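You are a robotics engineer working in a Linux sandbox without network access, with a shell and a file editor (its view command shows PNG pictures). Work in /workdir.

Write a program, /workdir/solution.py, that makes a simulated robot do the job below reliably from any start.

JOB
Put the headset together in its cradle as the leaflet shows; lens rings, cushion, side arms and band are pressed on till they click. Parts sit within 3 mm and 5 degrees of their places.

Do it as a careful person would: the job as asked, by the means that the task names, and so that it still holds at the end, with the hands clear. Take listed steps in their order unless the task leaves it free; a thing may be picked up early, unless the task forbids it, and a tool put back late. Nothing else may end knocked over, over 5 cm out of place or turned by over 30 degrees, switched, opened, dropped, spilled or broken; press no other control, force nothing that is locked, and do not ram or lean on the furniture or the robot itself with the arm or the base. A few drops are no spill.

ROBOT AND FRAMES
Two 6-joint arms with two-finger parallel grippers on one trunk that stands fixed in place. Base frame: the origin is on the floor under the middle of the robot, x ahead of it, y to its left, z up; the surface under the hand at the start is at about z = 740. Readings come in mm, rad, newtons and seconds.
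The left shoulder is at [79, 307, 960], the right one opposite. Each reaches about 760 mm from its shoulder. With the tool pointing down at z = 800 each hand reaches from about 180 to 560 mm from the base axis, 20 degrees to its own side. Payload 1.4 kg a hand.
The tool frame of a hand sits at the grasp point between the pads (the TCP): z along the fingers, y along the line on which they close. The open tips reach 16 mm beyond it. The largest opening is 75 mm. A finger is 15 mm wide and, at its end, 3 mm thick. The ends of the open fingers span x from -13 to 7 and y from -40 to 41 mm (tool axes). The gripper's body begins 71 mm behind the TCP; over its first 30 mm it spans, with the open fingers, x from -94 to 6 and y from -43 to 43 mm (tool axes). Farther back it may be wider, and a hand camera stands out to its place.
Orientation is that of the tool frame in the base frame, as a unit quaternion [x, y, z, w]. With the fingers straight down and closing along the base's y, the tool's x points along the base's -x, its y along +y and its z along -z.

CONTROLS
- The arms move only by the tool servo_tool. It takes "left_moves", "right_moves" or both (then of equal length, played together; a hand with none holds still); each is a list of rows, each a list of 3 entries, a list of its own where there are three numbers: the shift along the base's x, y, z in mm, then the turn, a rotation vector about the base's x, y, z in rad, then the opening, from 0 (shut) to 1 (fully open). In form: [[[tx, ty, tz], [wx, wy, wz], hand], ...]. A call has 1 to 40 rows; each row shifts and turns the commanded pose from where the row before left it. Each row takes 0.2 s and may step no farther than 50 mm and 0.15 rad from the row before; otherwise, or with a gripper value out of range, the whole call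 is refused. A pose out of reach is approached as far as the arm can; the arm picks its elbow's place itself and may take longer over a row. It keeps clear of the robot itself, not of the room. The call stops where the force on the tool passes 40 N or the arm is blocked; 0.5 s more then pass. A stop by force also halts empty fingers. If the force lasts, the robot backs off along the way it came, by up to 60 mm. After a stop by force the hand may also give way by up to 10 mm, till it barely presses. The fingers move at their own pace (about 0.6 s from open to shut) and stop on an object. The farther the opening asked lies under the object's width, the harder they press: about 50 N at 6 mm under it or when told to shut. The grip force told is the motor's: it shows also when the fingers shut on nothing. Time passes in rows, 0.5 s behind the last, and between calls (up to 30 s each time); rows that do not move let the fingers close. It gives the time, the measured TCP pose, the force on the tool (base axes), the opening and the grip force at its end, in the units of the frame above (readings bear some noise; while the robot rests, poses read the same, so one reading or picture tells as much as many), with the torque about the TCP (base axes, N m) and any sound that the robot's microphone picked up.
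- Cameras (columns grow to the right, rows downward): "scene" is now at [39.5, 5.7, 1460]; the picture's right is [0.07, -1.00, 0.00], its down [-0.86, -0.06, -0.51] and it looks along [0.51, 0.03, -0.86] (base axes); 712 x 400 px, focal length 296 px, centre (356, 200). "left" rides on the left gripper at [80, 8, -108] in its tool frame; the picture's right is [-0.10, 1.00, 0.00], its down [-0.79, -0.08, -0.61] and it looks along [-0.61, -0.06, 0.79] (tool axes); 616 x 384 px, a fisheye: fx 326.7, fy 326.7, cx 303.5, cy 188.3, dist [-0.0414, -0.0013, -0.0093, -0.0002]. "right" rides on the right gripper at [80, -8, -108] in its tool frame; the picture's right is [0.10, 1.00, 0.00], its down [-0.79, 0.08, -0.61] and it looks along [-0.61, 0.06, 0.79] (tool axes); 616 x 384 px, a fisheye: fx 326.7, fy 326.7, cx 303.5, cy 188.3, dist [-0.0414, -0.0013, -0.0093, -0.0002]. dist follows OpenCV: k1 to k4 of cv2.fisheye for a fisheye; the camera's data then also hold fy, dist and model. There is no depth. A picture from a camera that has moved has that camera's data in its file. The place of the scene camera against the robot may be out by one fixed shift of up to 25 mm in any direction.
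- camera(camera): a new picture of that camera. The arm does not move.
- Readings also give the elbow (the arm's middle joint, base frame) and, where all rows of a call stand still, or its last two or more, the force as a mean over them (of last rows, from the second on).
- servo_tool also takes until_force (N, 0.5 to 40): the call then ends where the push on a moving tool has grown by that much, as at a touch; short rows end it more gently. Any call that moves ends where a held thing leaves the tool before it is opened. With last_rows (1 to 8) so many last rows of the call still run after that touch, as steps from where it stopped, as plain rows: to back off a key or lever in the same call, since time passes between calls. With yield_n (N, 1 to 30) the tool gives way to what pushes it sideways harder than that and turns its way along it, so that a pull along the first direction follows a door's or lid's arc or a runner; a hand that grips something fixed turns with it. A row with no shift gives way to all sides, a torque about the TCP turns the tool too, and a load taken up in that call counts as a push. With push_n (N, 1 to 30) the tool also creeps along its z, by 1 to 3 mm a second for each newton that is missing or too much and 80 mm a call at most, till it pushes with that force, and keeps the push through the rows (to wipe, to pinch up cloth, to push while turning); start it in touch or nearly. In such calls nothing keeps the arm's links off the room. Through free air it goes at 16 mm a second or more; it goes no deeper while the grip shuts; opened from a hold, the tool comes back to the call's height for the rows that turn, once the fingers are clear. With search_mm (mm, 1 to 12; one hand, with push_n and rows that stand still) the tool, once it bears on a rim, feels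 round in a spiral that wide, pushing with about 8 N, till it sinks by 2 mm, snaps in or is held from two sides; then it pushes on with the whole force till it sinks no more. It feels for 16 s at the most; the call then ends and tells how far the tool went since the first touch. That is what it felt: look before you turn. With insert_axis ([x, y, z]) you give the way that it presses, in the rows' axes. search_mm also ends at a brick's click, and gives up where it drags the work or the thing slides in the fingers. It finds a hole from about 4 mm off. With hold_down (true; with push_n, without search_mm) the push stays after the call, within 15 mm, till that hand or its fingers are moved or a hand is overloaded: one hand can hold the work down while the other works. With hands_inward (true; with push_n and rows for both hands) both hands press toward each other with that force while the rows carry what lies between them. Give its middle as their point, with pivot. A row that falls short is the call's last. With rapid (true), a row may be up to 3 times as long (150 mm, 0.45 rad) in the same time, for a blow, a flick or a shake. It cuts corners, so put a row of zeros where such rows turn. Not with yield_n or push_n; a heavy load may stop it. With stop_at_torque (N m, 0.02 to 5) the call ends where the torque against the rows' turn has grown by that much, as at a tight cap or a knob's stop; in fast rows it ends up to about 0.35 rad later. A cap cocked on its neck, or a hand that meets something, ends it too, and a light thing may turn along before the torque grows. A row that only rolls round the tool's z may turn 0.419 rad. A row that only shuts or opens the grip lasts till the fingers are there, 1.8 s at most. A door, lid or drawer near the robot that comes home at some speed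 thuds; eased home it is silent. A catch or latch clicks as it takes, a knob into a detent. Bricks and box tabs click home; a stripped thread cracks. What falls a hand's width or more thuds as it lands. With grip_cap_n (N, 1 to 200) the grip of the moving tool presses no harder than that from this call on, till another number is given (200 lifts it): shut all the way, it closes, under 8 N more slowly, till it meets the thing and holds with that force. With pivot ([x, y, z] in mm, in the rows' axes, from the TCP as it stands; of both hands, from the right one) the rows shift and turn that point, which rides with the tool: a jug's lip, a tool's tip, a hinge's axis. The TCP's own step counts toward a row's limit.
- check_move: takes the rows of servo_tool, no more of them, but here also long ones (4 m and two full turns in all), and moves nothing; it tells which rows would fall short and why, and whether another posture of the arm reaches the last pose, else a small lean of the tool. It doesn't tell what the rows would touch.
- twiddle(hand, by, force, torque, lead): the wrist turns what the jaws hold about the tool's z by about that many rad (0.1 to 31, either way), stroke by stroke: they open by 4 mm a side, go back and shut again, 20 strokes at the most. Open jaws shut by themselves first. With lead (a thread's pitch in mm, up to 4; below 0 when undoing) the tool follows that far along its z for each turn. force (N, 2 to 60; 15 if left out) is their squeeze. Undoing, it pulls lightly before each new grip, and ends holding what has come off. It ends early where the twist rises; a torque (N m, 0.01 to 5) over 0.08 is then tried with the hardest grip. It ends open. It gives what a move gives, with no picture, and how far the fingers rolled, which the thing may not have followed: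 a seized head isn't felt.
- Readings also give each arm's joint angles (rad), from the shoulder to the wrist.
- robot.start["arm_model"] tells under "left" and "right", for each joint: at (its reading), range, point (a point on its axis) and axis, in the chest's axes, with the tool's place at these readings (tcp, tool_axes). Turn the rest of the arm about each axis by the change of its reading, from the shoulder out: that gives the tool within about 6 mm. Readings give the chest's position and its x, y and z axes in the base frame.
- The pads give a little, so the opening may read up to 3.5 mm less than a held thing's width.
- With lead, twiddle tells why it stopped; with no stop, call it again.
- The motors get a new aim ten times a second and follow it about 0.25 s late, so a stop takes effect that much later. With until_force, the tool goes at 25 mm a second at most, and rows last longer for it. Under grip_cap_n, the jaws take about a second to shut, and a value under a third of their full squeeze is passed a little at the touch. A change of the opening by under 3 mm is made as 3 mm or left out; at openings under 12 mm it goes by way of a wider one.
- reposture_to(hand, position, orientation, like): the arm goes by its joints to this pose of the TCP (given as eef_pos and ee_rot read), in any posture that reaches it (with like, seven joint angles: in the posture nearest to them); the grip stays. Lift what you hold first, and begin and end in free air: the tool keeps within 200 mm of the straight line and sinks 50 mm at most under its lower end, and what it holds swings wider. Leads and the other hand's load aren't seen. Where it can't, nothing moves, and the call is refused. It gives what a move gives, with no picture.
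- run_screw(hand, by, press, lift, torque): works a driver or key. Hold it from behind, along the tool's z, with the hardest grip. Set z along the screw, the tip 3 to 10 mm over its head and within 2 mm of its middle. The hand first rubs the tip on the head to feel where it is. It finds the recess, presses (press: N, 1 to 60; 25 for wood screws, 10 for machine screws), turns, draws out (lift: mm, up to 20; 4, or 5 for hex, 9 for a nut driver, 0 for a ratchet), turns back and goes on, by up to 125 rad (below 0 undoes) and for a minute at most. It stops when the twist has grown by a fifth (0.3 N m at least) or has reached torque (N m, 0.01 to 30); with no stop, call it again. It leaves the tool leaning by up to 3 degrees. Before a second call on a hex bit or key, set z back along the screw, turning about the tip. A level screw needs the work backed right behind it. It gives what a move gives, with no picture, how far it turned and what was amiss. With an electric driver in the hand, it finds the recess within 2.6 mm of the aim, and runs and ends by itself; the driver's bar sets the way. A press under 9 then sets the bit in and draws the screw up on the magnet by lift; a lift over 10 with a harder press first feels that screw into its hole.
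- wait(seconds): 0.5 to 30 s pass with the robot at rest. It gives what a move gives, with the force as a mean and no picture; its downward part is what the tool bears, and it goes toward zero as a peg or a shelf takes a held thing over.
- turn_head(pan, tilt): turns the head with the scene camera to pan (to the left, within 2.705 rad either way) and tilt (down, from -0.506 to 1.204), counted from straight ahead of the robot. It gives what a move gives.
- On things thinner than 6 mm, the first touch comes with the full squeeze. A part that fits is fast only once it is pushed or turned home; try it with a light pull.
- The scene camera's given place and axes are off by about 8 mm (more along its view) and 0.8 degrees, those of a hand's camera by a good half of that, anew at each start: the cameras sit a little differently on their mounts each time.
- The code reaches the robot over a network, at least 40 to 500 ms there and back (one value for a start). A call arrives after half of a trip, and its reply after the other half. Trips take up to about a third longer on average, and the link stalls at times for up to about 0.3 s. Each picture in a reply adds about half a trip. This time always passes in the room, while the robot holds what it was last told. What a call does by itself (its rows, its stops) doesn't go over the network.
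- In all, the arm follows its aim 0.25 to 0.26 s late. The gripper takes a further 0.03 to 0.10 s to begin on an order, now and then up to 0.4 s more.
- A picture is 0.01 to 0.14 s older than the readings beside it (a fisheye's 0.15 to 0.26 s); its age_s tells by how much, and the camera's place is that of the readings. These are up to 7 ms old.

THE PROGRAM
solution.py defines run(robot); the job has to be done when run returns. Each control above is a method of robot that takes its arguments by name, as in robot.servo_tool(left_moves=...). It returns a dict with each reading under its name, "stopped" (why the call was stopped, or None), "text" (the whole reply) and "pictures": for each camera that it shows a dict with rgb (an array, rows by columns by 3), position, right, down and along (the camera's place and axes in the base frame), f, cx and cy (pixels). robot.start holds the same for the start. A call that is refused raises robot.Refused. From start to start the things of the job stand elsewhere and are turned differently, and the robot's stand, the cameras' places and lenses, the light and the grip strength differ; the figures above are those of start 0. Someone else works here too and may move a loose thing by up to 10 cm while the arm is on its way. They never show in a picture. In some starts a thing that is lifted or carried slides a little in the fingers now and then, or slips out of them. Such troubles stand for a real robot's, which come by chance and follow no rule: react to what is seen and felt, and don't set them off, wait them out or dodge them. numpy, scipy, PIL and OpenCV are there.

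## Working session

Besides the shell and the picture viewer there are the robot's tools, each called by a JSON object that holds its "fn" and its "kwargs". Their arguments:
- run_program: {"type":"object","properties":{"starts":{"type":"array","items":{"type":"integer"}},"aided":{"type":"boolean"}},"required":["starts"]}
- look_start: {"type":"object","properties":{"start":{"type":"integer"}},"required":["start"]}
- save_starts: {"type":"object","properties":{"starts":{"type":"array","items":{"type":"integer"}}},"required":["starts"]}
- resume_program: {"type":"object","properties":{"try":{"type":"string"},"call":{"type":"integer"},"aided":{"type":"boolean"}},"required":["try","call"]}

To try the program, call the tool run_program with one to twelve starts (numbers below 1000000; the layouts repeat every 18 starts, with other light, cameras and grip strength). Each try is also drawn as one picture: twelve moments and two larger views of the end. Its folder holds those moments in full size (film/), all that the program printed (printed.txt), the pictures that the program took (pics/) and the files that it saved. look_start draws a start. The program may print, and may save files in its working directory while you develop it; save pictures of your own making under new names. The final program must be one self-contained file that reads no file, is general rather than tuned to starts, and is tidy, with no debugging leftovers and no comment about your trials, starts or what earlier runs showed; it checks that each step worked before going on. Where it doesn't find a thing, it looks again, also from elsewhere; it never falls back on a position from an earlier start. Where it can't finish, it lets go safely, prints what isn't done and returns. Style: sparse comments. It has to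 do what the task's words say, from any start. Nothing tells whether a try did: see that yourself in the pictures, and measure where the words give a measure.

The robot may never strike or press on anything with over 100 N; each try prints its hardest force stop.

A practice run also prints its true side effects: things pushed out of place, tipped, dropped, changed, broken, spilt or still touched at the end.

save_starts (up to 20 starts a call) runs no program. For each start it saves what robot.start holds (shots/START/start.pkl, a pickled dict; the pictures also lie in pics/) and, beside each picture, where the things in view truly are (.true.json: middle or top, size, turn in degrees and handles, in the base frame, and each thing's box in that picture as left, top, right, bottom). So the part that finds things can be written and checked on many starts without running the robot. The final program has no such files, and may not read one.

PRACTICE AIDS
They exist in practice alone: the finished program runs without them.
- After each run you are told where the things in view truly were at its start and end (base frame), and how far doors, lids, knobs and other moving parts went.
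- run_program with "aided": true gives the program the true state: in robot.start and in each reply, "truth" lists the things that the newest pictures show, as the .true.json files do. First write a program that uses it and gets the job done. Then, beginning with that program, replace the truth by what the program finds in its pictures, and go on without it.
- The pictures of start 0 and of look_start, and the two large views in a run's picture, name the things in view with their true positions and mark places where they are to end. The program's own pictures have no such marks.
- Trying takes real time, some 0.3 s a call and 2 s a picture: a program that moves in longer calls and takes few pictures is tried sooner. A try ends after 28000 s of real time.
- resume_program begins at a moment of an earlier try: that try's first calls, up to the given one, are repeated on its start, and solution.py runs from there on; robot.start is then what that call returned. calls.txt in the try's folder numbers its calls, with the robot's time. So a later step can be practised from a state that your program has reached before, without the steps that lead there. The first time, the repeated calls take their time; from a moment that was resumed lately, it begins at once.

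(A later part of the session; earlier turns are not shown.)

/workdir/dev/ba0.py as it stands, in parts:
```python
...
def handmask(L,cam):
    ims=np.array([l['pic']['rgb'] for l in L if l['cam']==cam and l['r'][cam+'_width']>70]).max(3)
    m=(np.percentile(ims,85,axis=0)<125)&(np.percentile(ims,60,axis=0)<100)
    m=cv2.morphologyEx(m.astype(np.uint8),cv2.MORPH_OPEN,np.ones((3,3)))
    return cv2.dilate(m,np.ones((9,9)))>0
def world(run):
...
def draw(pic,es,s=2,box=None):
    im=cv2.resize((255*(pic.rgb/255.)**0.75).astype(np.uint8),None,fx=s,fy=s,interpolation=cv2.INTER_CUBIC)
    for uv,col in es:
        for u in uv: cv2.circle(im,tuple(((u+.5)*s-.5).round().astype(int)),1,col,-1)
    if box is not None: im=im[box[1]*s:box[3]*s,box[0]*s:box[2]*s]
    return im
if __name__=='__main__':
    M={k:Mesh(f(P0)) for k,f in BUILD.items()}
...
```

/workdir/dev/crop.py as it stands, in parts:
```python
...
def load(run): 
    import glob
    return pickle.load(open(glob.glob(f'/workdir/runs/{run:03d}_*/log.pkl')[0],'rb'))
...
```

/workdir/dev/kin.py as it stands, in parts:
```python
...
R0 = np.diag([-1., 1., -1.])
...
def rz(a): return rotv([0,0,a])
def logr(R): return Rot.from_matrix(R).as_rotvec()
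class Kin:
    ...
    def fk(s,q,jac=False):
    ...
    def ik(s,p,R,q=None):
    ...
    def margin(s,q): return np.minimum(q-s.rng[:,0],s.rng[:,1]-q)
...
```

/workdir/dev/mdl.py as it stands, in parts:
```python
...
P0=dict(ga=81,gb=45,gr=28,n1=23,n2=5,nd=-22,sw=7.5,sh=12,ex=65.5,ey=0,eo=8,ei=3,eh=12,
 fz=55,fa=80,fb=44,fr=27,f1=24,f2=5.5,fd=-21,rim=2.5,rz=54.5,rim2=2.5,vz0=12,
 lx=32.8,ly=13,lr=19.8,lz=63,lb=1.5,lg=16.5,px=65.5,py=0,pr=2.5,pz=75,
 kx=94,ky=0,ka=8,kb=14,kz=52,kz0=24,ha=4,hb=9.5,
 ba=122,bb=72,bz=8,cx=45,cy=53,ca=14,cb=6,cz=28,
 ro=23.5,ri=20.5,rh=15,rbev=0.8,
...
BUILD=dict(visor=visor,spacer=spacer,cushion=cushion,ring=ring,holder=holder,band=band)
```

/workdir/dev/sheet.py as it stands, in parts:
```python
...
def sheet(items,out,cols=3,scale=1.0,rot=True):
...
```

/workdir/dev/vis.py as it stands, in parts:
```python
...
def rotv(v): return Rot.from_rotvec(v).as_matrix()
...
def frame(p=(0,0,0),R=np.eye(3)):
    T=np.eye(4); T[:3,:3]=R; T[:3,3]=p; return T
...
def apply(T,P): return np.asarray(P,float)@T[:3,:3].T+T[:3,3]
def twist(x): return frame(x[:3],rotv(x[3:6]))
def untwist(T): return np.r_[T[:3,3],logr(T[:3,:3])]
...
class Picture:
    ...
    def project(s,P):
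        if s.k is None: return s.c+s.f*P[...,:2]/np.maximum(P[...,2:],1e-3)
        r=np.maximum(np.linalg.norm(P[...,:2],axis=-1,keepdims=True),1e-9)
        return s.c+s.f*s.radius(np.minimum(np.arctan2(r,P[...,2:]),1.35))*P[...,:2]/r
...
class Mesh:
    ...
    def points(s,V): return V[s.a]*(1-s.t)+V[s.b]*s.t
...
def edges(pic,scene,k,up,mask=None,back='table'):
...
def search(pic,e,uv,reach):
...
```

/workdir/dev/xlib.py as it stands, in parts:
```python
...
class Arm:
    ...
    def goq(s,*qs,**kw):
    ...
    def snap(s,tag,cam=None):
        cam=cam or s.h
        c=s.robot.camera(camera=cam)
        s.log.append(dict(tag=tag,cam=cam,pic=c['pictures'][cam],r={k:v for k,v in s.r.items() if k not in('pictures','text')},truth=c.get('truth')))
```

View /workdir/pics/s.png

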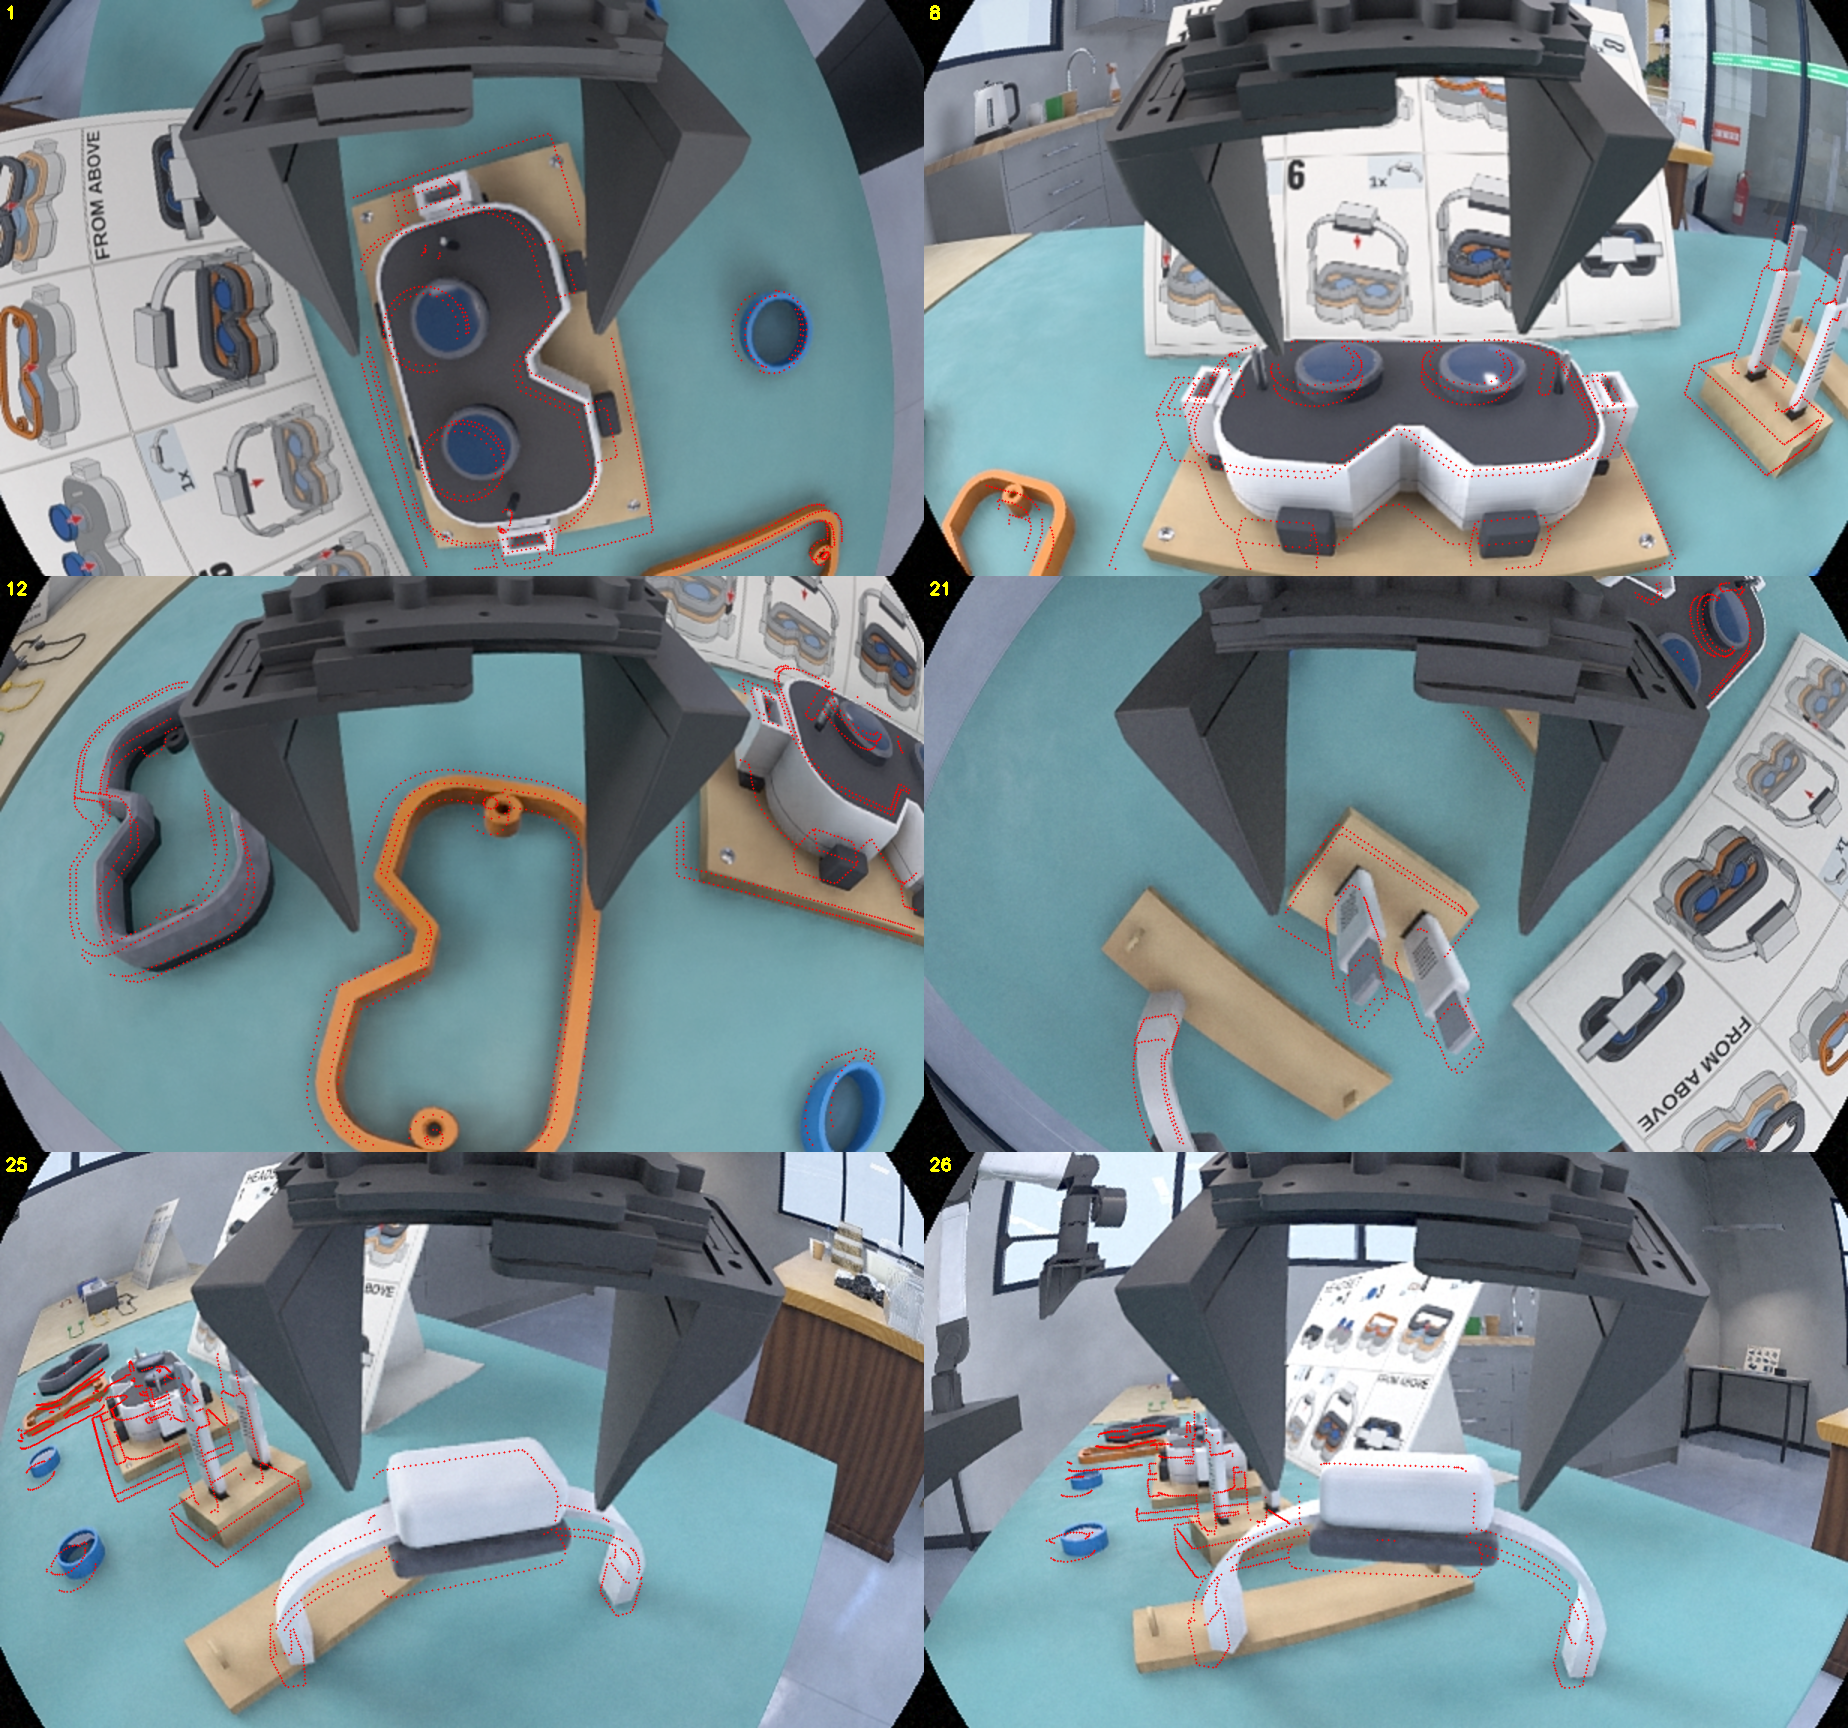

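```bash
cd /workdir/dev && cat > ba.py <<'EOF'
from ba0 import *
import scipy.sparse as sp, scipy.sparse.linalg as spl, os
np.set_printoptions(precision=2,suppress=True,linewidth=200)
def jac_point(pic,P,n):
    J=np.stack([(pic.project(P+d)-pic.project(P-d))/0.02 for d in np.eye(3)*0.01],-1)
    return np.einsum('ni,nij->nj',n,J)
def coarse(pic,es,R=24):
    e={k:np.concatenate([x[k] for x in es]) for k in es[0]}
    im=cv2.GaussianBlur(pic.img,(0,0),1.8); gx=np.gradient(im,axis=1); gy=np.gradient(im,axis=0)
    best=[]
    for dx in range(-R,R+1,2):
        for dy in range(-R,R+1,2):
            u=np.clip((e['uv']+[dx,dy]).round().astype(int),0,[615,383])
            g=((gx[u[:,1],u[:,0]]*e['n'][:,:1]+gy[u[:,1],u[:,0]]*e['n'][:,1:])*e['d']).sum(1)
            best.append((np.clip(g,-10,10).sum(),dx,dy))
    return np.array(max(best)[1:])
def fitcam(v,M,W):
    p=v['p']; T=p.T.copy()
    sc=[(M[k],inv(T)@To) for k,To in W]
    es=[edges(p,sc,k,T[2,:3],v['mask']) for k in range(len(sc))]
    d=coarse(p,es); T=T@frame(R=rotv([d[1]/p.f,-d[0]/p.f,0]))
    for reach in (12,10,8,8,6,6,4,4,3,2):
        sc=[(M[k],inv(T)@To) for k,To in W]; H=np.diag([1/8**2]*3+[1/0.05**2]*3)*3; g=-H@untwist(inv(p.T)@T)
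        for k in range(len(sc)):
            e=edges(p,sc,k,T[2,:3],v['mask'])
            if len(e['uv'])<5: continue
            q,w=search(p,e,e['uv'],reach); P=apply(sc[k][1],sc[k][0].P[e['idx']]); a=jac_point(p,P,e['n'])
            J=-np.c_[a,np.cross(P,a)]; r=((q-e['uv'])*e['n']).sum(1); w=w/(1+(r/(0.4*reach))**2)*np.minimum(1,(220/np.linalg.norm(P,axis=1))**2)
            H+=J.T@(J*w[:,None]); g+=J.T@(w*r)
        T=T@twist(np.linalg.solve(H,g))
    v['T']=T
FIX={'ga':81,'gb':45,'ro':23.5}
def solve(state,its,reach,free=None):
    V,Ws,P=state['V'],state['W'],state['P']; names=[n for n in P if n not in FIX and (free is None or n in free)]
    for it in range(its):
        M={k:Mesh(f(P)) for k,f in BUILD.items()}; dP={k:{} for k in M}
        for n in names:
            Q=dict(P); Q[n]+=0.01
            for k,f in BUILD.items():
                vv=np.vstack([s[0] for s in f(Q)])
                if np.abs(vv-M[k].V).max()>1e-9: dP[k][n]=(M[k].points(vv)-M[k].P)/0.01
        oo={}; N=6*len(V)
        for run,W in Ws.items():
            for k in range(len(W)): oo[run,k]=N; N+=6
        po={n:N+i for i,n in enumerate(names)}; N+=len(names)
        H=np.zeros((N,N)); g=np.zeros(N); res={k:[] for k in M}
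        for i,v in enumerate(V):
            p=v['p'];T=v['T'];W=Ws[v['run']]; sc=[(M[k],inv(T)@To) for k,To in W]
            Hp=np.diag([1/8**2]*3+[1/0.05**2]*3); H[6*i:6*i+6,6*i:6*i+6]+=Hp; g[6*i:6*i+6]-=Hp@untwist(inv(p.T)@T)
            v['res']=[]
            for k,(nm,To) in enumerate(W):
                if np.linalg.norm(sc[k][1][:3,3])>420: continue
                e=edges(p,sc,k,T[2,:3],v['mask'])
                if len(e['uv'])<5: continue
                q,w=search(p,e,e['uv'],reach); Pl=M[nm].P[e['idx']]; Pc=apply(sc[k][1],Pl); a=jac_point(p,Pc,e['n']); al=a@sc[k][1][:3,:3]
                r=((q-e['uv'])*e['n']).sum(1); res[nm]+=list(r[w>0.5]); v['res']+=list(r[w>0.5]); w=w/(1+(r/(0.3*reach))**2)*np.minimum(1,(220/np.linalg.norm(Pc,axis=1))**2)
                ns=list(dP[nm]); J=np.c_[-a,-np.cross(Pc,a),al,np.cross(Pl,al),np.array([(dP[nm][n][e['idx']]*al).sum(1) for n in ns]).reshape(len(ns),len(al)).T]
                ix=np.r_[6*i+np.arange(6),oo[v['run'],k]+np.arange(6),[po[n] for n in ns]].astype(int)
                H[np.ix_(ix,ix)]+=J.T@(J*w[:,None]); g[ix]+=J.T@(w*r)
        for (run,k),o in oo.items():
            nm,To=Ws[run][k]; s=np.array([.1,.1,.005,1e-4,1e-4,.002]) if nm!='band' else np.array([.3,.3,.05,1e-2,1e-2,.003])
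            if nm=='visor': s[:]=[.02,.02,.005,1e-4,1e-4,3e-4]
            H[o:o+6,o:o+6]+=np.diag(1/s**2); g[o:o+6]-=untwist(inv(state['W0'][run][k][1])@To)/s**2
        for n,o in po.items(): H[o,o]+=(1.0 if n!='dp' else 50); g[o]-=(P[n]-P0[n])*0.05
        x=np.linalg.solve(H,g); C=np.sqrt(np.diag(np.linalg.inv(H)))
        for i,v in enumerate(V): v['T']=v['T']@twist(x[6*i:6*i+6])
        for (run,k),o in oo.items(): Ws[run][k][1]=Ws[run][k][1]@twist(x[o:o+6])
        for n,o in po.items(): P[n]+=x[o]
    print(reach,{k:round(float(np.median(np.abs(r))),2) for k,r in res.items() if len(r)})
    state['sd']={n:C[o] for n,o in po.items()}
def show(state,idx,cols=2,s=3,w=300,h=190,kinds=None):
    M={k:Mesh(f(state['P'])) for k,f in BUILD.items()}; out=[]
    for run,i,kind in idx:
        v=[v for v in state['V'] if v['run']==run and v['i']==i][0]; p=v['p']; W=state['W'][run]; sc=[(M[k],inv(v['T'])@To) for k,To in W]
        es=[edges(p,sc,k,v['T'][2,:3],v['mask'])['uv'] for k in range(len(sc))]
        c=max([e for e,(k,_) in zip(es,W) if k==kind],key=len); c=((c.min(0)+c.max(0))/2).astype(int); x0=np.clip(c[0]-w//2,0,616-w); y0=np.clip(c[1]-h//2,0,384-h)
        out.append((f'{run} {i}',draw(p,[(e,(255,0,0)) for e in es],s,(x0,y0,x0+w,y0+h))))
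    sheet(out,'/workdir/pics/s.png',cols,1)
if __name__=='__main__':
    M={k:Mesh(f(P0)) for k,f in BUILD.items()}
    st=dict(V=[],W={},W0={},P=dict(P0))
    for run in (4,5):
        L,W=world(run); mk={c:handmask(L,c) for c in('left','right')}; st['W'][run]=W; st['W0'][run]=[[k,T.copy()] for k,T in W]
        for i,l in enumerate(L):
            if l['tag'].split()[0] in('grip','own'): continue
            v=dict(run=run,i=i,p=Picture(l['pic']),mask=mk[l['cam']],r=l['r'],cam=l['cam']); fitcam(v,M,W); st['V'].append(v)
    for reach in (8,6,4,3,2): solve(st,3,reach)
    print({n:(round(st['P'][n],2),round(st['sd'].get(n,0),2)) for n in P0}.__repr__().replace('np.float64',''))
    print([(v['run'],v['i'],float(np.median(np.abs(v['res'])).round(2))) for v in st['V']])
    pickle.dump(st,open('st.pkl','wb'))
    show(st,[(4,1,'visor'),(4,8,'visor'),(4,12,'spacer'),(5,2,'cushion'),(5,17,'holder'),(4,26,'band')])
EOF
export OMP_NUM_THREADS=1; time python3 ba.py
```

```text
8 {'visor': 0.31, 'spacer': 0.15, 'cushion': 0.26, 'ring': 1.24, 'holder': 0.21, 'band': 0.51}
6 {'visor': 0.2, 'spacer': 0.13, 'cushion': 0.27, 'ring': 0.4, 'holder': 0.19, 'band': 0.26}
4 {'visor': 0.17, 'spacer': 0.12, 'cushion': 0.24, 'ring': 0.34, 'holder': 0.16, 'band': 0.21}
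3 {'visor': 0.16, 'spacer': 0.12, 'cushion': 0.22, 'ring': 0.31, 'holder': 0.16, 'band': 0.2}
2 {'visor': 0.15, 'spacer': 0.12, 'cushion': 0.21, 'ring': 0.29, 'holder': 0.16, 'band': 0.17}
{'ga': (81, 0), 'gb': (45, 0), 'gr': ((27.86), (0.07)), 'n1': ((23.03), (0.08)), 'n2': ((4.74), (0.07)), 'nd': ((-22.05), (0.06)), 'sw': ((7.13), (0.02)), 'sh': ((11.72), (0.05)), 'ex': ((65.95), (0.05)), 'ey': ((-0.06), (0.04)), 'eo': ((7.96), (0.04)), 'ei': ((2.87), (0.05)), 'eh': ((11.07), (0.09)), 'fz': ((53.32), (0.06)), 'fa': ((80.01), (0.05)), 'fb': ((43.95), (0.03)), 'fr': ((26.89), (0.11)), 'f1': ((23.51), (0.07)), 'f2': ((5.49), (0.09)), 'fd': ((-20.93), (0.08)), 'rim': ((2.54), (0.03)), 'rz': ((53.22), (0.07)), 'rim2': ((2.55), (0.08)), 'vz0': ((15.85), (0.17)), 'lx': ((32.06), (0.03)), 'ly': ((10.07), (0.04)), 'lr': ((19.53), (0.02)), 'lz': ((62.56), (0.09)), 'lb': ((1.61), (0.07)), 'lg': ((16.0), (0.03)), 'px': ((68.0), (0.06)), 'py': ((-0.24), (0.08)), 'pr': ((0.9), (0.05)), 'pz': ((72.66), (0.19)), 'kx': ((94.16), (0.05)), 'ky': ((0.03), (0.05)), 'ka': ((8.0), (0.04)), 'kb': ((14.07), (0.05)), 'kz': ((53.63), (0.08)), 'kz0': ((21.42), (0.16)), 'ha': ((3.96), (0.05)), 'hb': ((10.03), (0.08)), 'ba': ((114.92), (0.05)), 'bb': ((69.83), (0.04)), 'bz': ((10.94), (0.06)), 'cx': ((40.06), (0.05)), 'cy': ((53.74), (0.05)), 'ca': ((10.4), (0.04)), 'cb': ((5.72), (0.04)), 'cz': ((30.37), (0.1)), 'ro': (23.5, 0), 'ri': ((19.93), (0.05)), 'rh': ((14.26), (0.1)), 'rbev': ((3.55), (0.19)), 'ub': ((7.7), (0.07)), 'uw': ((7.29), (0.07)), 'uo': ((0.98), (0.06)), 'uz1': ((9.59), (0.17)), 'uz2': ((23.1), (0.16)), 'uh': ((27.71), (0.17)), 'ut': ((4.82), (0.21)), 'ueh': ((7.22), (0.24)), 'uo0': ((0.12), (0.06)), 'ui': ((1.32), (0.08)), 'aa': ((4.41), (0.06)), 'ab': ((12.08), (0.08)), 'az0':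 ((24.57), (0.11)), 'az1': ((94.78), (0.09)), 'ar': ((2.74), (0.21)), 'pa': ((3.84), (0.15)), 'pb': ((8.64), (0.21)), 'ta': ((2.35), (0.04)), 'tb': ((7.05), (0.05)), 'ah': ((122.96), (0.11)), 'sx': ((22.47), (0.03)), 'dx': ((94.52), (0.15)), 'da': ((6.62), (0.06)), 'db': ((11.05), (0.09)), 'dz': ((29.99), (0.2)), 'dt': ((2.09), (0.03)), 'dw': ((11.16), (0.04)), 'dtop': ((88.77), (0.23)), 'Ba': ((36.26), (0.14)), 'Bb': ((21.28), (0.11)), 'Bz0': ((82.61), (0.21)), 'Bz1': ((108.49), (0.19)), 'Br': ((7.04), (0.29)), 'Qa': ((39.72), (0.14)), 'Qb': ((23.44), (0.11)), 'Qz0': ((69.33), (0.21)), 'Qz1': ((81.73), (0.28)), 'Qr': ((4.23), (0.29)), 'dzc': ((32.56), (0.5)), 'dp': ((1.92), (0.02))}
[(4, 0, 0.13), (4, 1, 0.12), (4, 2, 0.11), (4, 3, 0.12), (4, 4, 0.15), (4, 5, 0.16), (4, 6, 0.16), (4, 7, 0.13), (4, 8, 0.15), (4, 9, 0.19), (4, 10, 0.14), (4, 11, 0.15), (4, 12, 0.16), (4, 13, 0.17), (4, 14, 0.14), (4, 15, 0.17), (4, 16, 0.13), (4, 17, 0.12), (4, 18, 0.19), (4, 19, 0.14), (4, 20, 0.17), (4, 21, 0.13), (4, 22, 0.13), (4, 23, 0.16), (4, 24, 0.2), (4, 25, 0.18), (4, 26, 0.16), (4, 27, 0.16), (4, 28, 0.12), (4, 29, 0.07), (5, 0, 0.23), (5, 1, 0.29), (5, 2, 0.18), (5, 3, 0.16), (5, 4, 0.46), (5, 5, 0.15), (5, 6, 0.18), (5, 7, 0.22), (5, 8, 0.16), (5, 9, 0.24), (5, 10, 0.17), (5, 11, 0.12), (5, 13, 0.19), (5, 14, 0.19), (5, 15, 0.17), (5, 16, 0.13), (5, 17, 0.18), (5, 18, 0.2), (5, 19, 0.19), (5, 20, 0.14), (5, 21, 0.15), (5, 22, 0.23), (5, 23, 0.13), (5, 24, 0.19), (5, 25, 0.21), (5, 26, 0.18), (5, 27, 0.74), (5, 28, 0.57), (5, 29, 0.23), (5, 30, 0.14), (5, 31, 0.15), (5, 32, 0.56), (5, 33, 0.14)]
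real	0m56.585s
user	0m52.561s
sys	0m3.988s
```

View /workdir/pics/s.png

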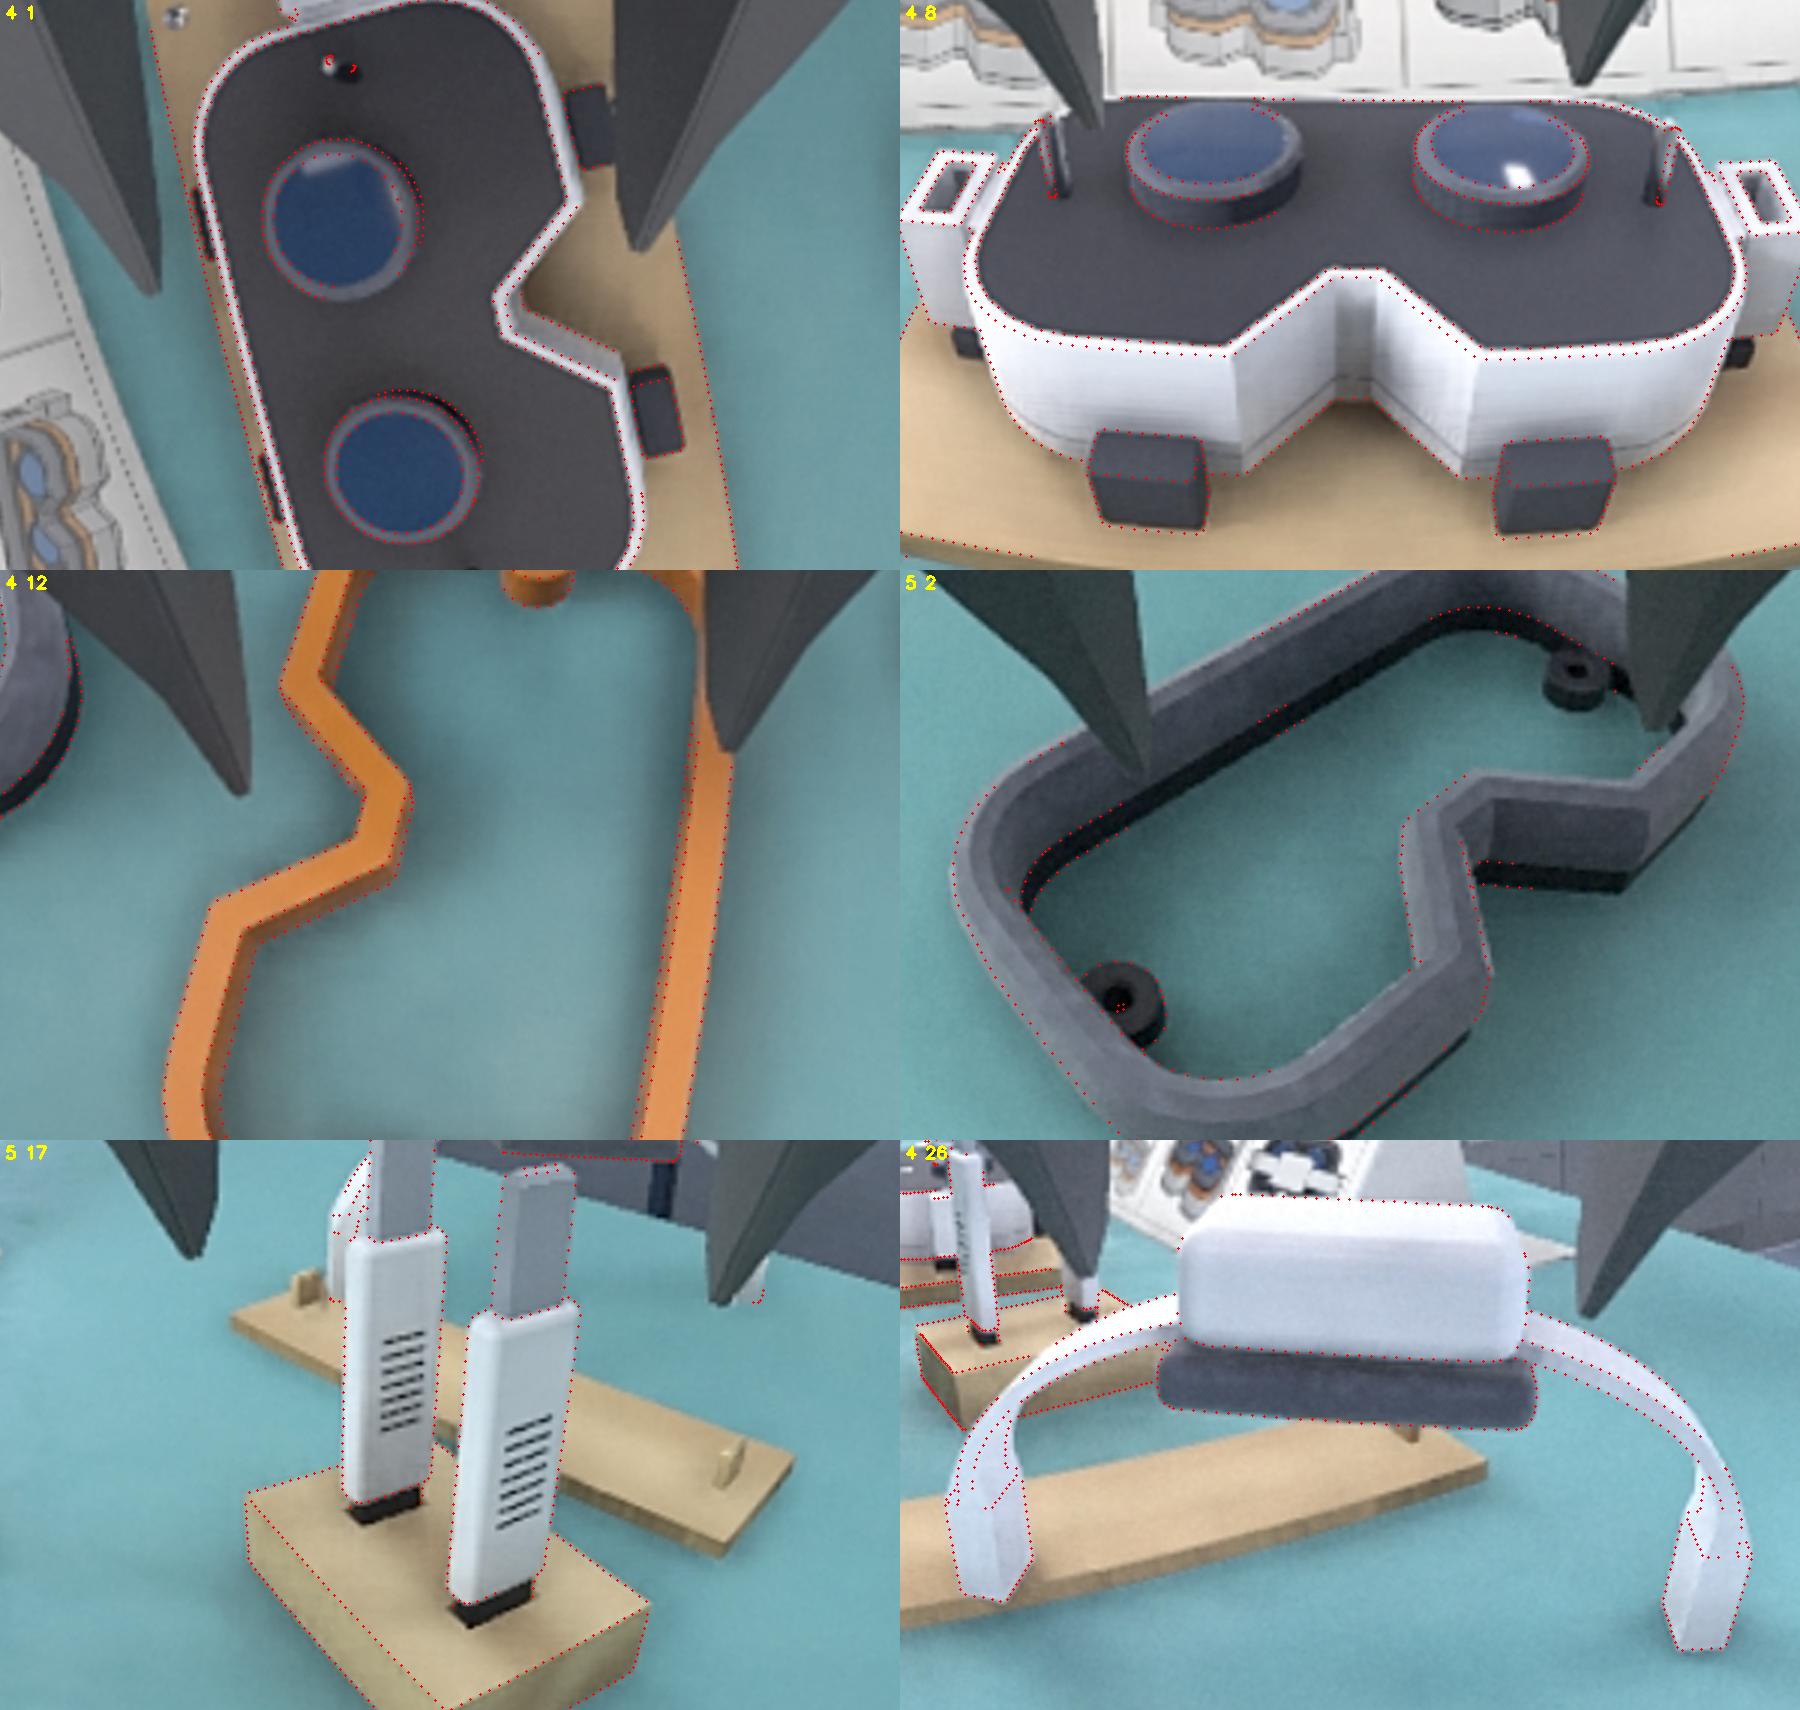

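```bash
cd /workdir/dev && cat > kerr.py <<'EOF'
from ba import *
from kin import Kin
from scipy.optimize import least_squares
st=pickle.load(open('st.pkl','rb'))
for run,start in((4,15),(5,16)):
  d=pickle.load(open(f'../shots/{start}/start.pkl','rb'))
  for h in('left','right'):
    k=Kin(d['arm_model'][h]); V=[v for v in st['V'] if v['run']==run and v['cam']==h and np.median(np.abs(v['res']))<0.3]
    Q=np.array([np.array(v['r'][h+'_joint angles'])[[0,1,3,4,5,6]] for v in V])
    X=[inv(frame(*k.fk(q)))@v['p'].T for q,v in zip(Q,V)]
    print(run,h,'read mount',np.mean([untwist(x) for x in X],0).round(3).tolist(),np.std([untwist(x) for x in X],0).round(4).tolist())
    X0=twist(np.mean([untwist(x) for x in X],0))
    E=np.array([np.r_[v['T'][:3,3]-v['p'].T[:3,3],np.degrees(logr(v['T'][:3,:3]@v['p'].T[:3,:3].T))] for v in V])
    def f(x):
        out=[]
        for q,v in zip(Q,V):
            T=frame(*k.fk(q+x[:6]))@X0@twist(x[6:12]); out+=list(np.r_[T[:3,3]-v['T'][:3,3],np.degrees(logr(T[:3,:3]@v['T'][:3,:3].T))*3])
        return np.r_[out,x[:6]/0.03,x[6:9]/4,x[9:12]/0.008]
    s=least_squares(f,np.zeros(12)); print('dq',np.degrees(s.x[:6]),'mount',s.x[6:9],np.degrees(s.x[9:]))
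    R=s.fun[:-12].reshape(-1,6)/[1,1,1,3,3,3]
    for q,v,e,r in zip(Q,V,E,R):
        T=v['T']@inv(X0@twist(s.x[6:12])); qq,ok=k.ik(T[:3,3],T[:3,:3],q)
        print(v['i'],q,e,np.degrees(qq-q))
    print('rms',R.std(0))
EOF
python3 kerr.py
```

```text
4 left read mount [80.082, 7.924, -107.56, -0.496, -0.548, 1.603] [0.4081, 0.5137, 0.3805, 0.0011, 0.0012, 0.001]
dq [ 0.43  0.5  -0.49  0.48  1.71  2.72] mount [ 2.3  -0.59 -9.07] [ 0.02  0.2  -0.18]
0 [0.28 0.76 1.17 1.08 1.57 0.1 ] [-6.92 -4.04  6.74  1.71  0.12  2.97] [ 0.56  0.64 -0.99  0.92  1.93  2.89]
1 [ 0.68  0.92  1.13  1.23  2.23 -0.96] [-4.06 -1.7  10.54  0.67 -2.56  1.96] [ 0.3   0.7  -1.05  0.7   1.8   2.91]
2 [0.28 0.78 1.18 1.1  1.66 0.78] [-4.94 -7.03  1.38  2.36  0.27  2.26] [ 0.61  1.03 -1.04  1.17  2.38  2.4 ]
3 [0.   0.66 1.53 0.83 1.15 1.22] [ 0.38 -7.01  2.69  2.02  1.74  1.93] [ 0.53  0.83 -0.95  0.85  2.28  2.19]
4 [ 0.28  0.78  1.14  1.12  1.48 -0.59] [-6.88  2.65  8.3   1.56  0.05  3.39] [ 0.23  0.35 -0.45  0.35  1.75  3.06]
5 [ 0.47  1.02  0.78  1.4   1.84 -0.69] [-3.68  2.05  9.84  1.38 -1.38  2.57] [ 0.13  0.67 -1.14  0.66  1.68  2.7 ]
6 [ 0.29  0.81  1.07  1.23  1.46 -1.2 ] [-2.32  4.12  9.52  2.08  0.45  2.58] [ 0.5   0.81 -1.    1.11  1.8   2.9 ]
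7 [0.29 0.77 1.16 1.19 1.69 1.4 ] [-0.7  -8.23  1.22  2.02 -0.42  2.4 ] [ 0.43  0.47 -0.67  0.66  2.11  2.55]
8 [0.33 0.41 1.84 0.45 1.71 0.38] [-7.5  -2.36  2.37  0.58 -0.04  3.08] [ 0.23  0.33 -0.26  0.5   1.85  2.5 ]
9 [ 0.13  0.35  1.92  0.43  1.23 -0.5 ] [-8.33  2.74  4.14  0.73  1.45  2.91] [ 0.52  0.39 -0.51  0.65  1.94  2.81]
10 [-0.32  0.86  1.35  1.06  0.92  1.16] [ 4.13 -5.95  4.82  1.35  2.43  1.42] [ 0.61  0.67 -0.83  0.44  1.79  2.59]
11 [-0.52  1.02  1.21  1.41  1.25  0.5 ] [ 5.4  -6.4   6.81  1.51  1.95  1.3 ] [ 0.83  0.63 -1.    0.37  1.01  2.85]
12 [-0.24  0.7   1.68  0.91  1.56  0.1 ] [-0.51 -5.31  6.97  1.66  0.66  2.53] [ 0.43  0.79 -0.96  0.51  1.25  2.91]
13 [-0.24  0.36  2.18  0.41  1.57  0.09] [-4.56 -6.52  6.24  0.63  0.83  2.88] [ 0.54  0.47 -0.62  0.76  1.42  2.9 ]
14 [-0.33  0.43  2.07  0.62  1.6   1.21] [ 2.98 -8.92  3.6   1.32  0.67  2.12] [ 0.74  0.21 -0.31  0.45  1.55  2.55]
15 [-0.13  0.45  2.02  0.64  1.54 -1.01] [-4.99  1.85  9.82  1.22  0.66  3.08] [ 0.41  0.41 -0.77  0.8   1.25  3.13]
16 [ 0.06  0.46  2.09  0.62  1.78 -1.34] [-1.65  1.98 11.6   1.43 -0.37  2.7 ] [ 0.41  0.35 -0.66  0.72  1.3   3.06]
17 [-0.52  0.42  2.15  0.6   1.36  1.54] [ 6.89 -6.26  3.37  0.85  1.83  2.18] [ 0.87  0.45 -0.51  0.5   1.55  2.85]
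18 [-0.96  1.18  0.87  1.46  1.06  0.85] [ 5.39 -0.34  1.49 -1.16  2.26  1.37] [ 0.26  2.22 -2.28  1.24  0.45  2.03]
19 [ 0.81  0.82  1.67  1.06  2.04 -0.55] [-1.16 -0.88 10.05  1.31 -3.23  1.62] [-0.08  0.69 -0.75  0.27  2.29  2.9 ]
rms [0.93 1.36 1.15 0.42 0.32 0.31]
4 right read mount [79.356, -7.568, -107.482, -0.534, -0.485, 1.417] [0.4059, 0.5616, 0.2536, 0.0009, 0.0013, 0.0019]
dq [ 0.36  1.42 -2.94  3.41  1.31 -0.98] mount [ 4.32 -1.87 -1.56] [ 0.46  0.11 -0.16]
20 [ 0.89  0.58  2.05 -0.13  2.41 -1.7 ] [ 1.65  0.67  2.74 -3.49  0.42  0.07] [ 0.03  0.73 -1.48  2.64  1.08 -1.53]
21 [ 0.92  0.91  1.34  0.82  2.53 -1.34] [ 2.27  3.54  3.78 -3.28  0.05  0.84] [ 0.05  1.64 -2.82  2.46  1.44 -1.52]
22 [-0.29  0.93  0.99  1.21  0.92  0.78] [ 5.53  5.49  4.63 -1.01  1.99  1.81] [ 0.61  2.55 -5.38  4.82  1.88 -0.92]
23 [0.05 0.76 1.08 1.1  1.57 0.09] [ 0.06  1.46  6.34 -1.61  2.42  1.05] [ 0.19  2.58 -5.22  4.75  1.22 -0.91]
24 [-0.11  0.32  2.03  0.16  1.26  0.22] [-2.97  2.37  2.01 -1.44  2.79  0.82] [ 0.24  1.05 -1.94  3.48  1.13 -1.08]
25 [-0.05  0.65  1.3   0.91  1.29 -0.67] [-0.54 -1.46  6.01 -1.6   2.13  0.82] [ 0.05  2.23 -4.68  4.35  1.19 -0.93]
26 [-0.24  0.69  1.38  0.86  0.86 -1.17] [-0.38  0.01  3.44 -1.42  2.27  1.06] [ 0.59  2.37 -4.81  4.84  1.41 -0.82]
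27 [ 0.08  0.63  1.33  0.92  1.5  -1.35] [ 2.24 -1.14  5.92 -1.83  2.04  1.01] [ 0.29  2.46 -5.18  4.95  0.94 -0.94]
28 [-0.21  0.85  1.06  1.16  1.11  1.23] [ 1.85  3.64  2.15 -0.34  1.34  2.44] [ 0.34  1.84 -3.68  3.87  0.87 -1.84]
29 [-0.3   1.09  0.77  1.4   0.91  1.21] [ 6.93  7.25  1.88 -1.16  1.88  1.84] [ 0.77  3.3  -7.21  5.69  2.2  -0.79]
rms [2.72 1.92 1.19 0.37 0.29 0.29]
5 left read mount [79.884, 7.82, -107.37, -0.496, -0.548, 1.602] [0.4792, 0.3412, 0.3465, 0.0012, 0.0009, 0.0005]
dq [-0.2   0.97 -1.46  1.68 -0.53  1.77] mount [ 2.59  3.78 -0.56] [-0.16  0.13 -0.15]
0 [-0.64  1.13  1.02  1.19  0.95  1.2 ] [ 0.35  7.27  2.24 -1.83  0.1   1.49] [-0.11  1.02 -1.32  0.85 -1.8   1.07]
1 [-0.53  1.13  0.81  1.3   1.13  0.49] [ 3.06 -0.42  3.4   0.22  0.72  2.64] [ 0.24 -1.08  1.72 -1.37  0.18  2.96]
2 [-0.29  0.69  1.57  0.6   1.56  0.09] [ 4.15  0.07  4.62 -1.47  1.09  2.29] [-0.18  1.46 -2.13  2.34 -0.54  2.18]
3 [-0.29  0.47  2.04  0.08  1.56  0.09] [ 2.46 -1.22  4.36 -1.85  0.97  1.83] [-0.03  0.97 -1.52  2.06 -0.39  2.07]
5 [-0.22  0.94  1.07  1.11  1.53 -1.07] [ 1.83 -0.46  2.52 -0.92  1.27  2.48] [-0.27  1.77 -3.17  2.8  -0.42  2.03]
6 [-0.08  0.92  1.22  1.03  1.79 -1.45] [ 0.95  1.02 -0.92 -0.96  1.02  2.34] [-0.47  1.6  -2.61  2.5  -0.81  1.72]
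7 [-0.46  0.88  1.29  0.99  1.36  1.64] [ 1.49  4.84  1.54 -1.08  1.13  1.98] [-0.03  1.05 -1.52  1.39 -0.74  1.75]
8 [-0.41  0.76  1.49  0.72  1.14 -1.04] [ 0.26 -1.46  3.4  -1.65  1.94  2.19] [-0.08  1.23 -2.06  2.23 -0.24  2.22]
9 [-0.14  0.73  1.54  0.68  2.    1.22] [ 3.13  3.71  3.08 -0.67  0.41  2.07] [-0.36  1.28 -1.89  1.92 -0.43  1.75]
10 [ 0.17  0.52  1.99 -0.34  1.15  1.39] [ 3.44  6.37  1.07 -0.83  2.77  1.05] [-0.47  0.77 -1.41  2.67 -0.39  1.25]
11 [ 0.15  0.42  2.08 -0.54  1.13  1.77] [ 4.76  6.27 -1.07 -1.    2.94  0.66] [-0.5   0.89 -1.39  2.58 -0.6   1.37]
rms [0.82 1.95 0.85 0.5  0.66 0.25]
5 right read mount [79.995, -7.783, -107.865, -0.534, -0.485, 1.416] [0.4865, 0.7699, 0.4821, 0.0017, 0.0011, 0.001]
dq [ 0.89  0.27 -0.57  1.1   2.34 -2.33] mount [-0.23 -2.29  4.27] [-0.06 -0.05 -0.24]
13 [-0.36  0.56  2.62 -0.67  0.54  1.7 ] [ 5.59 11.96 -7.1  -3.23 -0.02  0.27] [ 1.52 -0.45  0.05  0.15  3.09 -1.02]
14 [-0.37  0.55  2.42 -0.26  0.47  0.93] [ 5.05  9.76 -7.72 -3.15 -0.13  0.73] [ 1.49 -0.26  0.08 -0.29  2.73 -0.81]
15 [-0.39  0.45  2.53 -0.37  0.45  0.54] [ 6.21  6.92 -6.42 -3.05 -0.17  0.39] [ 1.4  -0.2   0.09 -0.37  2.74 -0.83]
16 [0.66 0.66 1.45 1.24 2.23 0.73] [ 5.27 -5.49  0.29 -2.99  0.54  3.06] [ 0.71  1.21 -1.95  1.48  2.25 -2.32]
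17 [0.59 0.37 1.81 0.96 2.14 1.63] [-2.78 -4.99 -6.42 -3.76  0.98  3.06] [ 1.04  1.06 -1.59  1.76  2.5  -2.36]
18 [ 0.11  0.17  1.97  0.73  1.28 -0.72] [ 6.43  1.08  1.03 -2.92 -0.17  2.52] [ 1.19  0.41 -0.89  1.27  2.44 -1.91]
19 [-0.02  0.38  1.81  0.91  1.02 -1.39] [ 7.67  4.78  1.22 -2.38 -0.45  3.01] [ 1.16  0.47 -1.01  1.42  2.33 -2.14]
20 [ 0.1   0.51  1.44  1.29  1.28 -1.81] [ 7.86  6.94  0.82 -1.81 -0.25  3.38] [ 0.83  0.87 -1.66  1.54  2.19 -2.24]
21 [0.4  0.49 1.53 1.22 1.85 2.  ] [-3.89 -2.53 -6.97 -2.3   1.14  3.39] [ 0.47  1.1  -1.79  1.55  2.22 -2.72]
22 [-0.31  0.34  2.17  0.58  0.77  1.61] [-0.37 12.22 -7.75 -2.91  0.11  2.47] [ 1.24 -0.14 -0.37  0.67  2.68 -1.52]
23 [ 1.1   1.17  0.98  1.36  2.08 -0.65] [ 8.64  5.52  1.27 -2.14 -0.4   3.63] [ 0.29  1.17 -2.22  1.5   2.4  -2.73]
24 [0.76 0.87 1.32 0.99 1.58 0.09] [ 7.12 -2.3  -1.02 -2.54 -1.11  3.84] [ 0.69  1.11 -2.2   2.11  2.62 -2.95]
25 [0.76 0.54 1.93 0.39 1.57 0.09] [ 6.47 -3.7  -1.45 -3.29 -1.28  2.86] [ 0.43  0.58 -1.13  1.91  2.36 -3.03]
26 [ 0.83  0.73  1.56  0.82  1.54 -0.87] [ 8.14  2.66  1.19 -2.33 -1.29  3.32] [ 0.31  0.72 -1.18  1.59  2.47 -2.94]
29 [-0.22  0.16  2.6  -0.51  1.66  1.22] [-0.81  1.16 -7.54 -3.1   2.58  1.18] [ 1.35 -0.79 -0.27  2.51  2.32 -2.43]
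30 [-0.15  0.42  2.86 -1.29  1.61 -1.33] [ 3.76  0.86  5.57 -2.8   1.87  0.32] [ 0.78 -1.6   0.19  2.8   1.85 -2.44]
31 [-0.83  0.41  2.62 -0.68  0.53 -2.  ] [ 7.62  6.76  0.58 -2.09  0.99  0.18] [ 1.61 -0.29  0.49 -0.03  2.7  -1.11]
33 [-0.62  0.86  1.17  1.24  0.92  1.17] [ 3.45  9.51 -6.96 -2.06  1.15  3.47] [ 1.15  1.3  -2.81  2.46  2.5  -2.17]
rms [2.46 2.02 1.03 0.25 0.19 0.26]
```

```bash
cd /workdir && cat > solution.py <<'EOF'
import sys; sys.path.insert(0,'/workdir/dev')
from xlib import *
def run(robot):
    L,Rr=Arm(robot,'left'),Arm(robot,'right')
    def go(a,p,R):
        q,ok=a.k.ik(np.array(p,float),R,np.array([0,0.3,1.8,1.,1.57,0])); print(q,ok,a.k.margin(q).min())
        if ok and a.k.margin(q).min()>0.01: a.goq(q); return True
    go(L,[330,380,900],R0); go(Rr,[330,-330,960],R0)
    go(L,[330,380,900],rz(-1.2)@R0); go(Rr,[330,-330,960],rz(1.2)@R0)
    for a in (L,Rr):
        for g in (1,0.6,0.3,0.0,):
            a.g=g; a.goq(a.q); a.r=robot.wait(seconds=0.6); a.snap(f'own {g}')
        a.g=1
    if abs(robot.start['left_eef_pos'][1]-401.6)<1:
        go(L,[350,160,1000],R0)
        go(Rr,[340,-110,950],rz(np.pi/2)@R0)
        for y,p in((0,[330,70,850]),(-90,[340,70,850]),(-45,[340,70,850]),(60,[330,70,850]),(-130,[340,70,850])):
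            if go(L,p,rz(np.radians(y))@R0): Rr.r=L.r; Rr.snap(f'grip {y}')
    pickle.dump(L.log+Rr.log,open('log.pkl','wb'))
EOF
```

```text
(no output)
```

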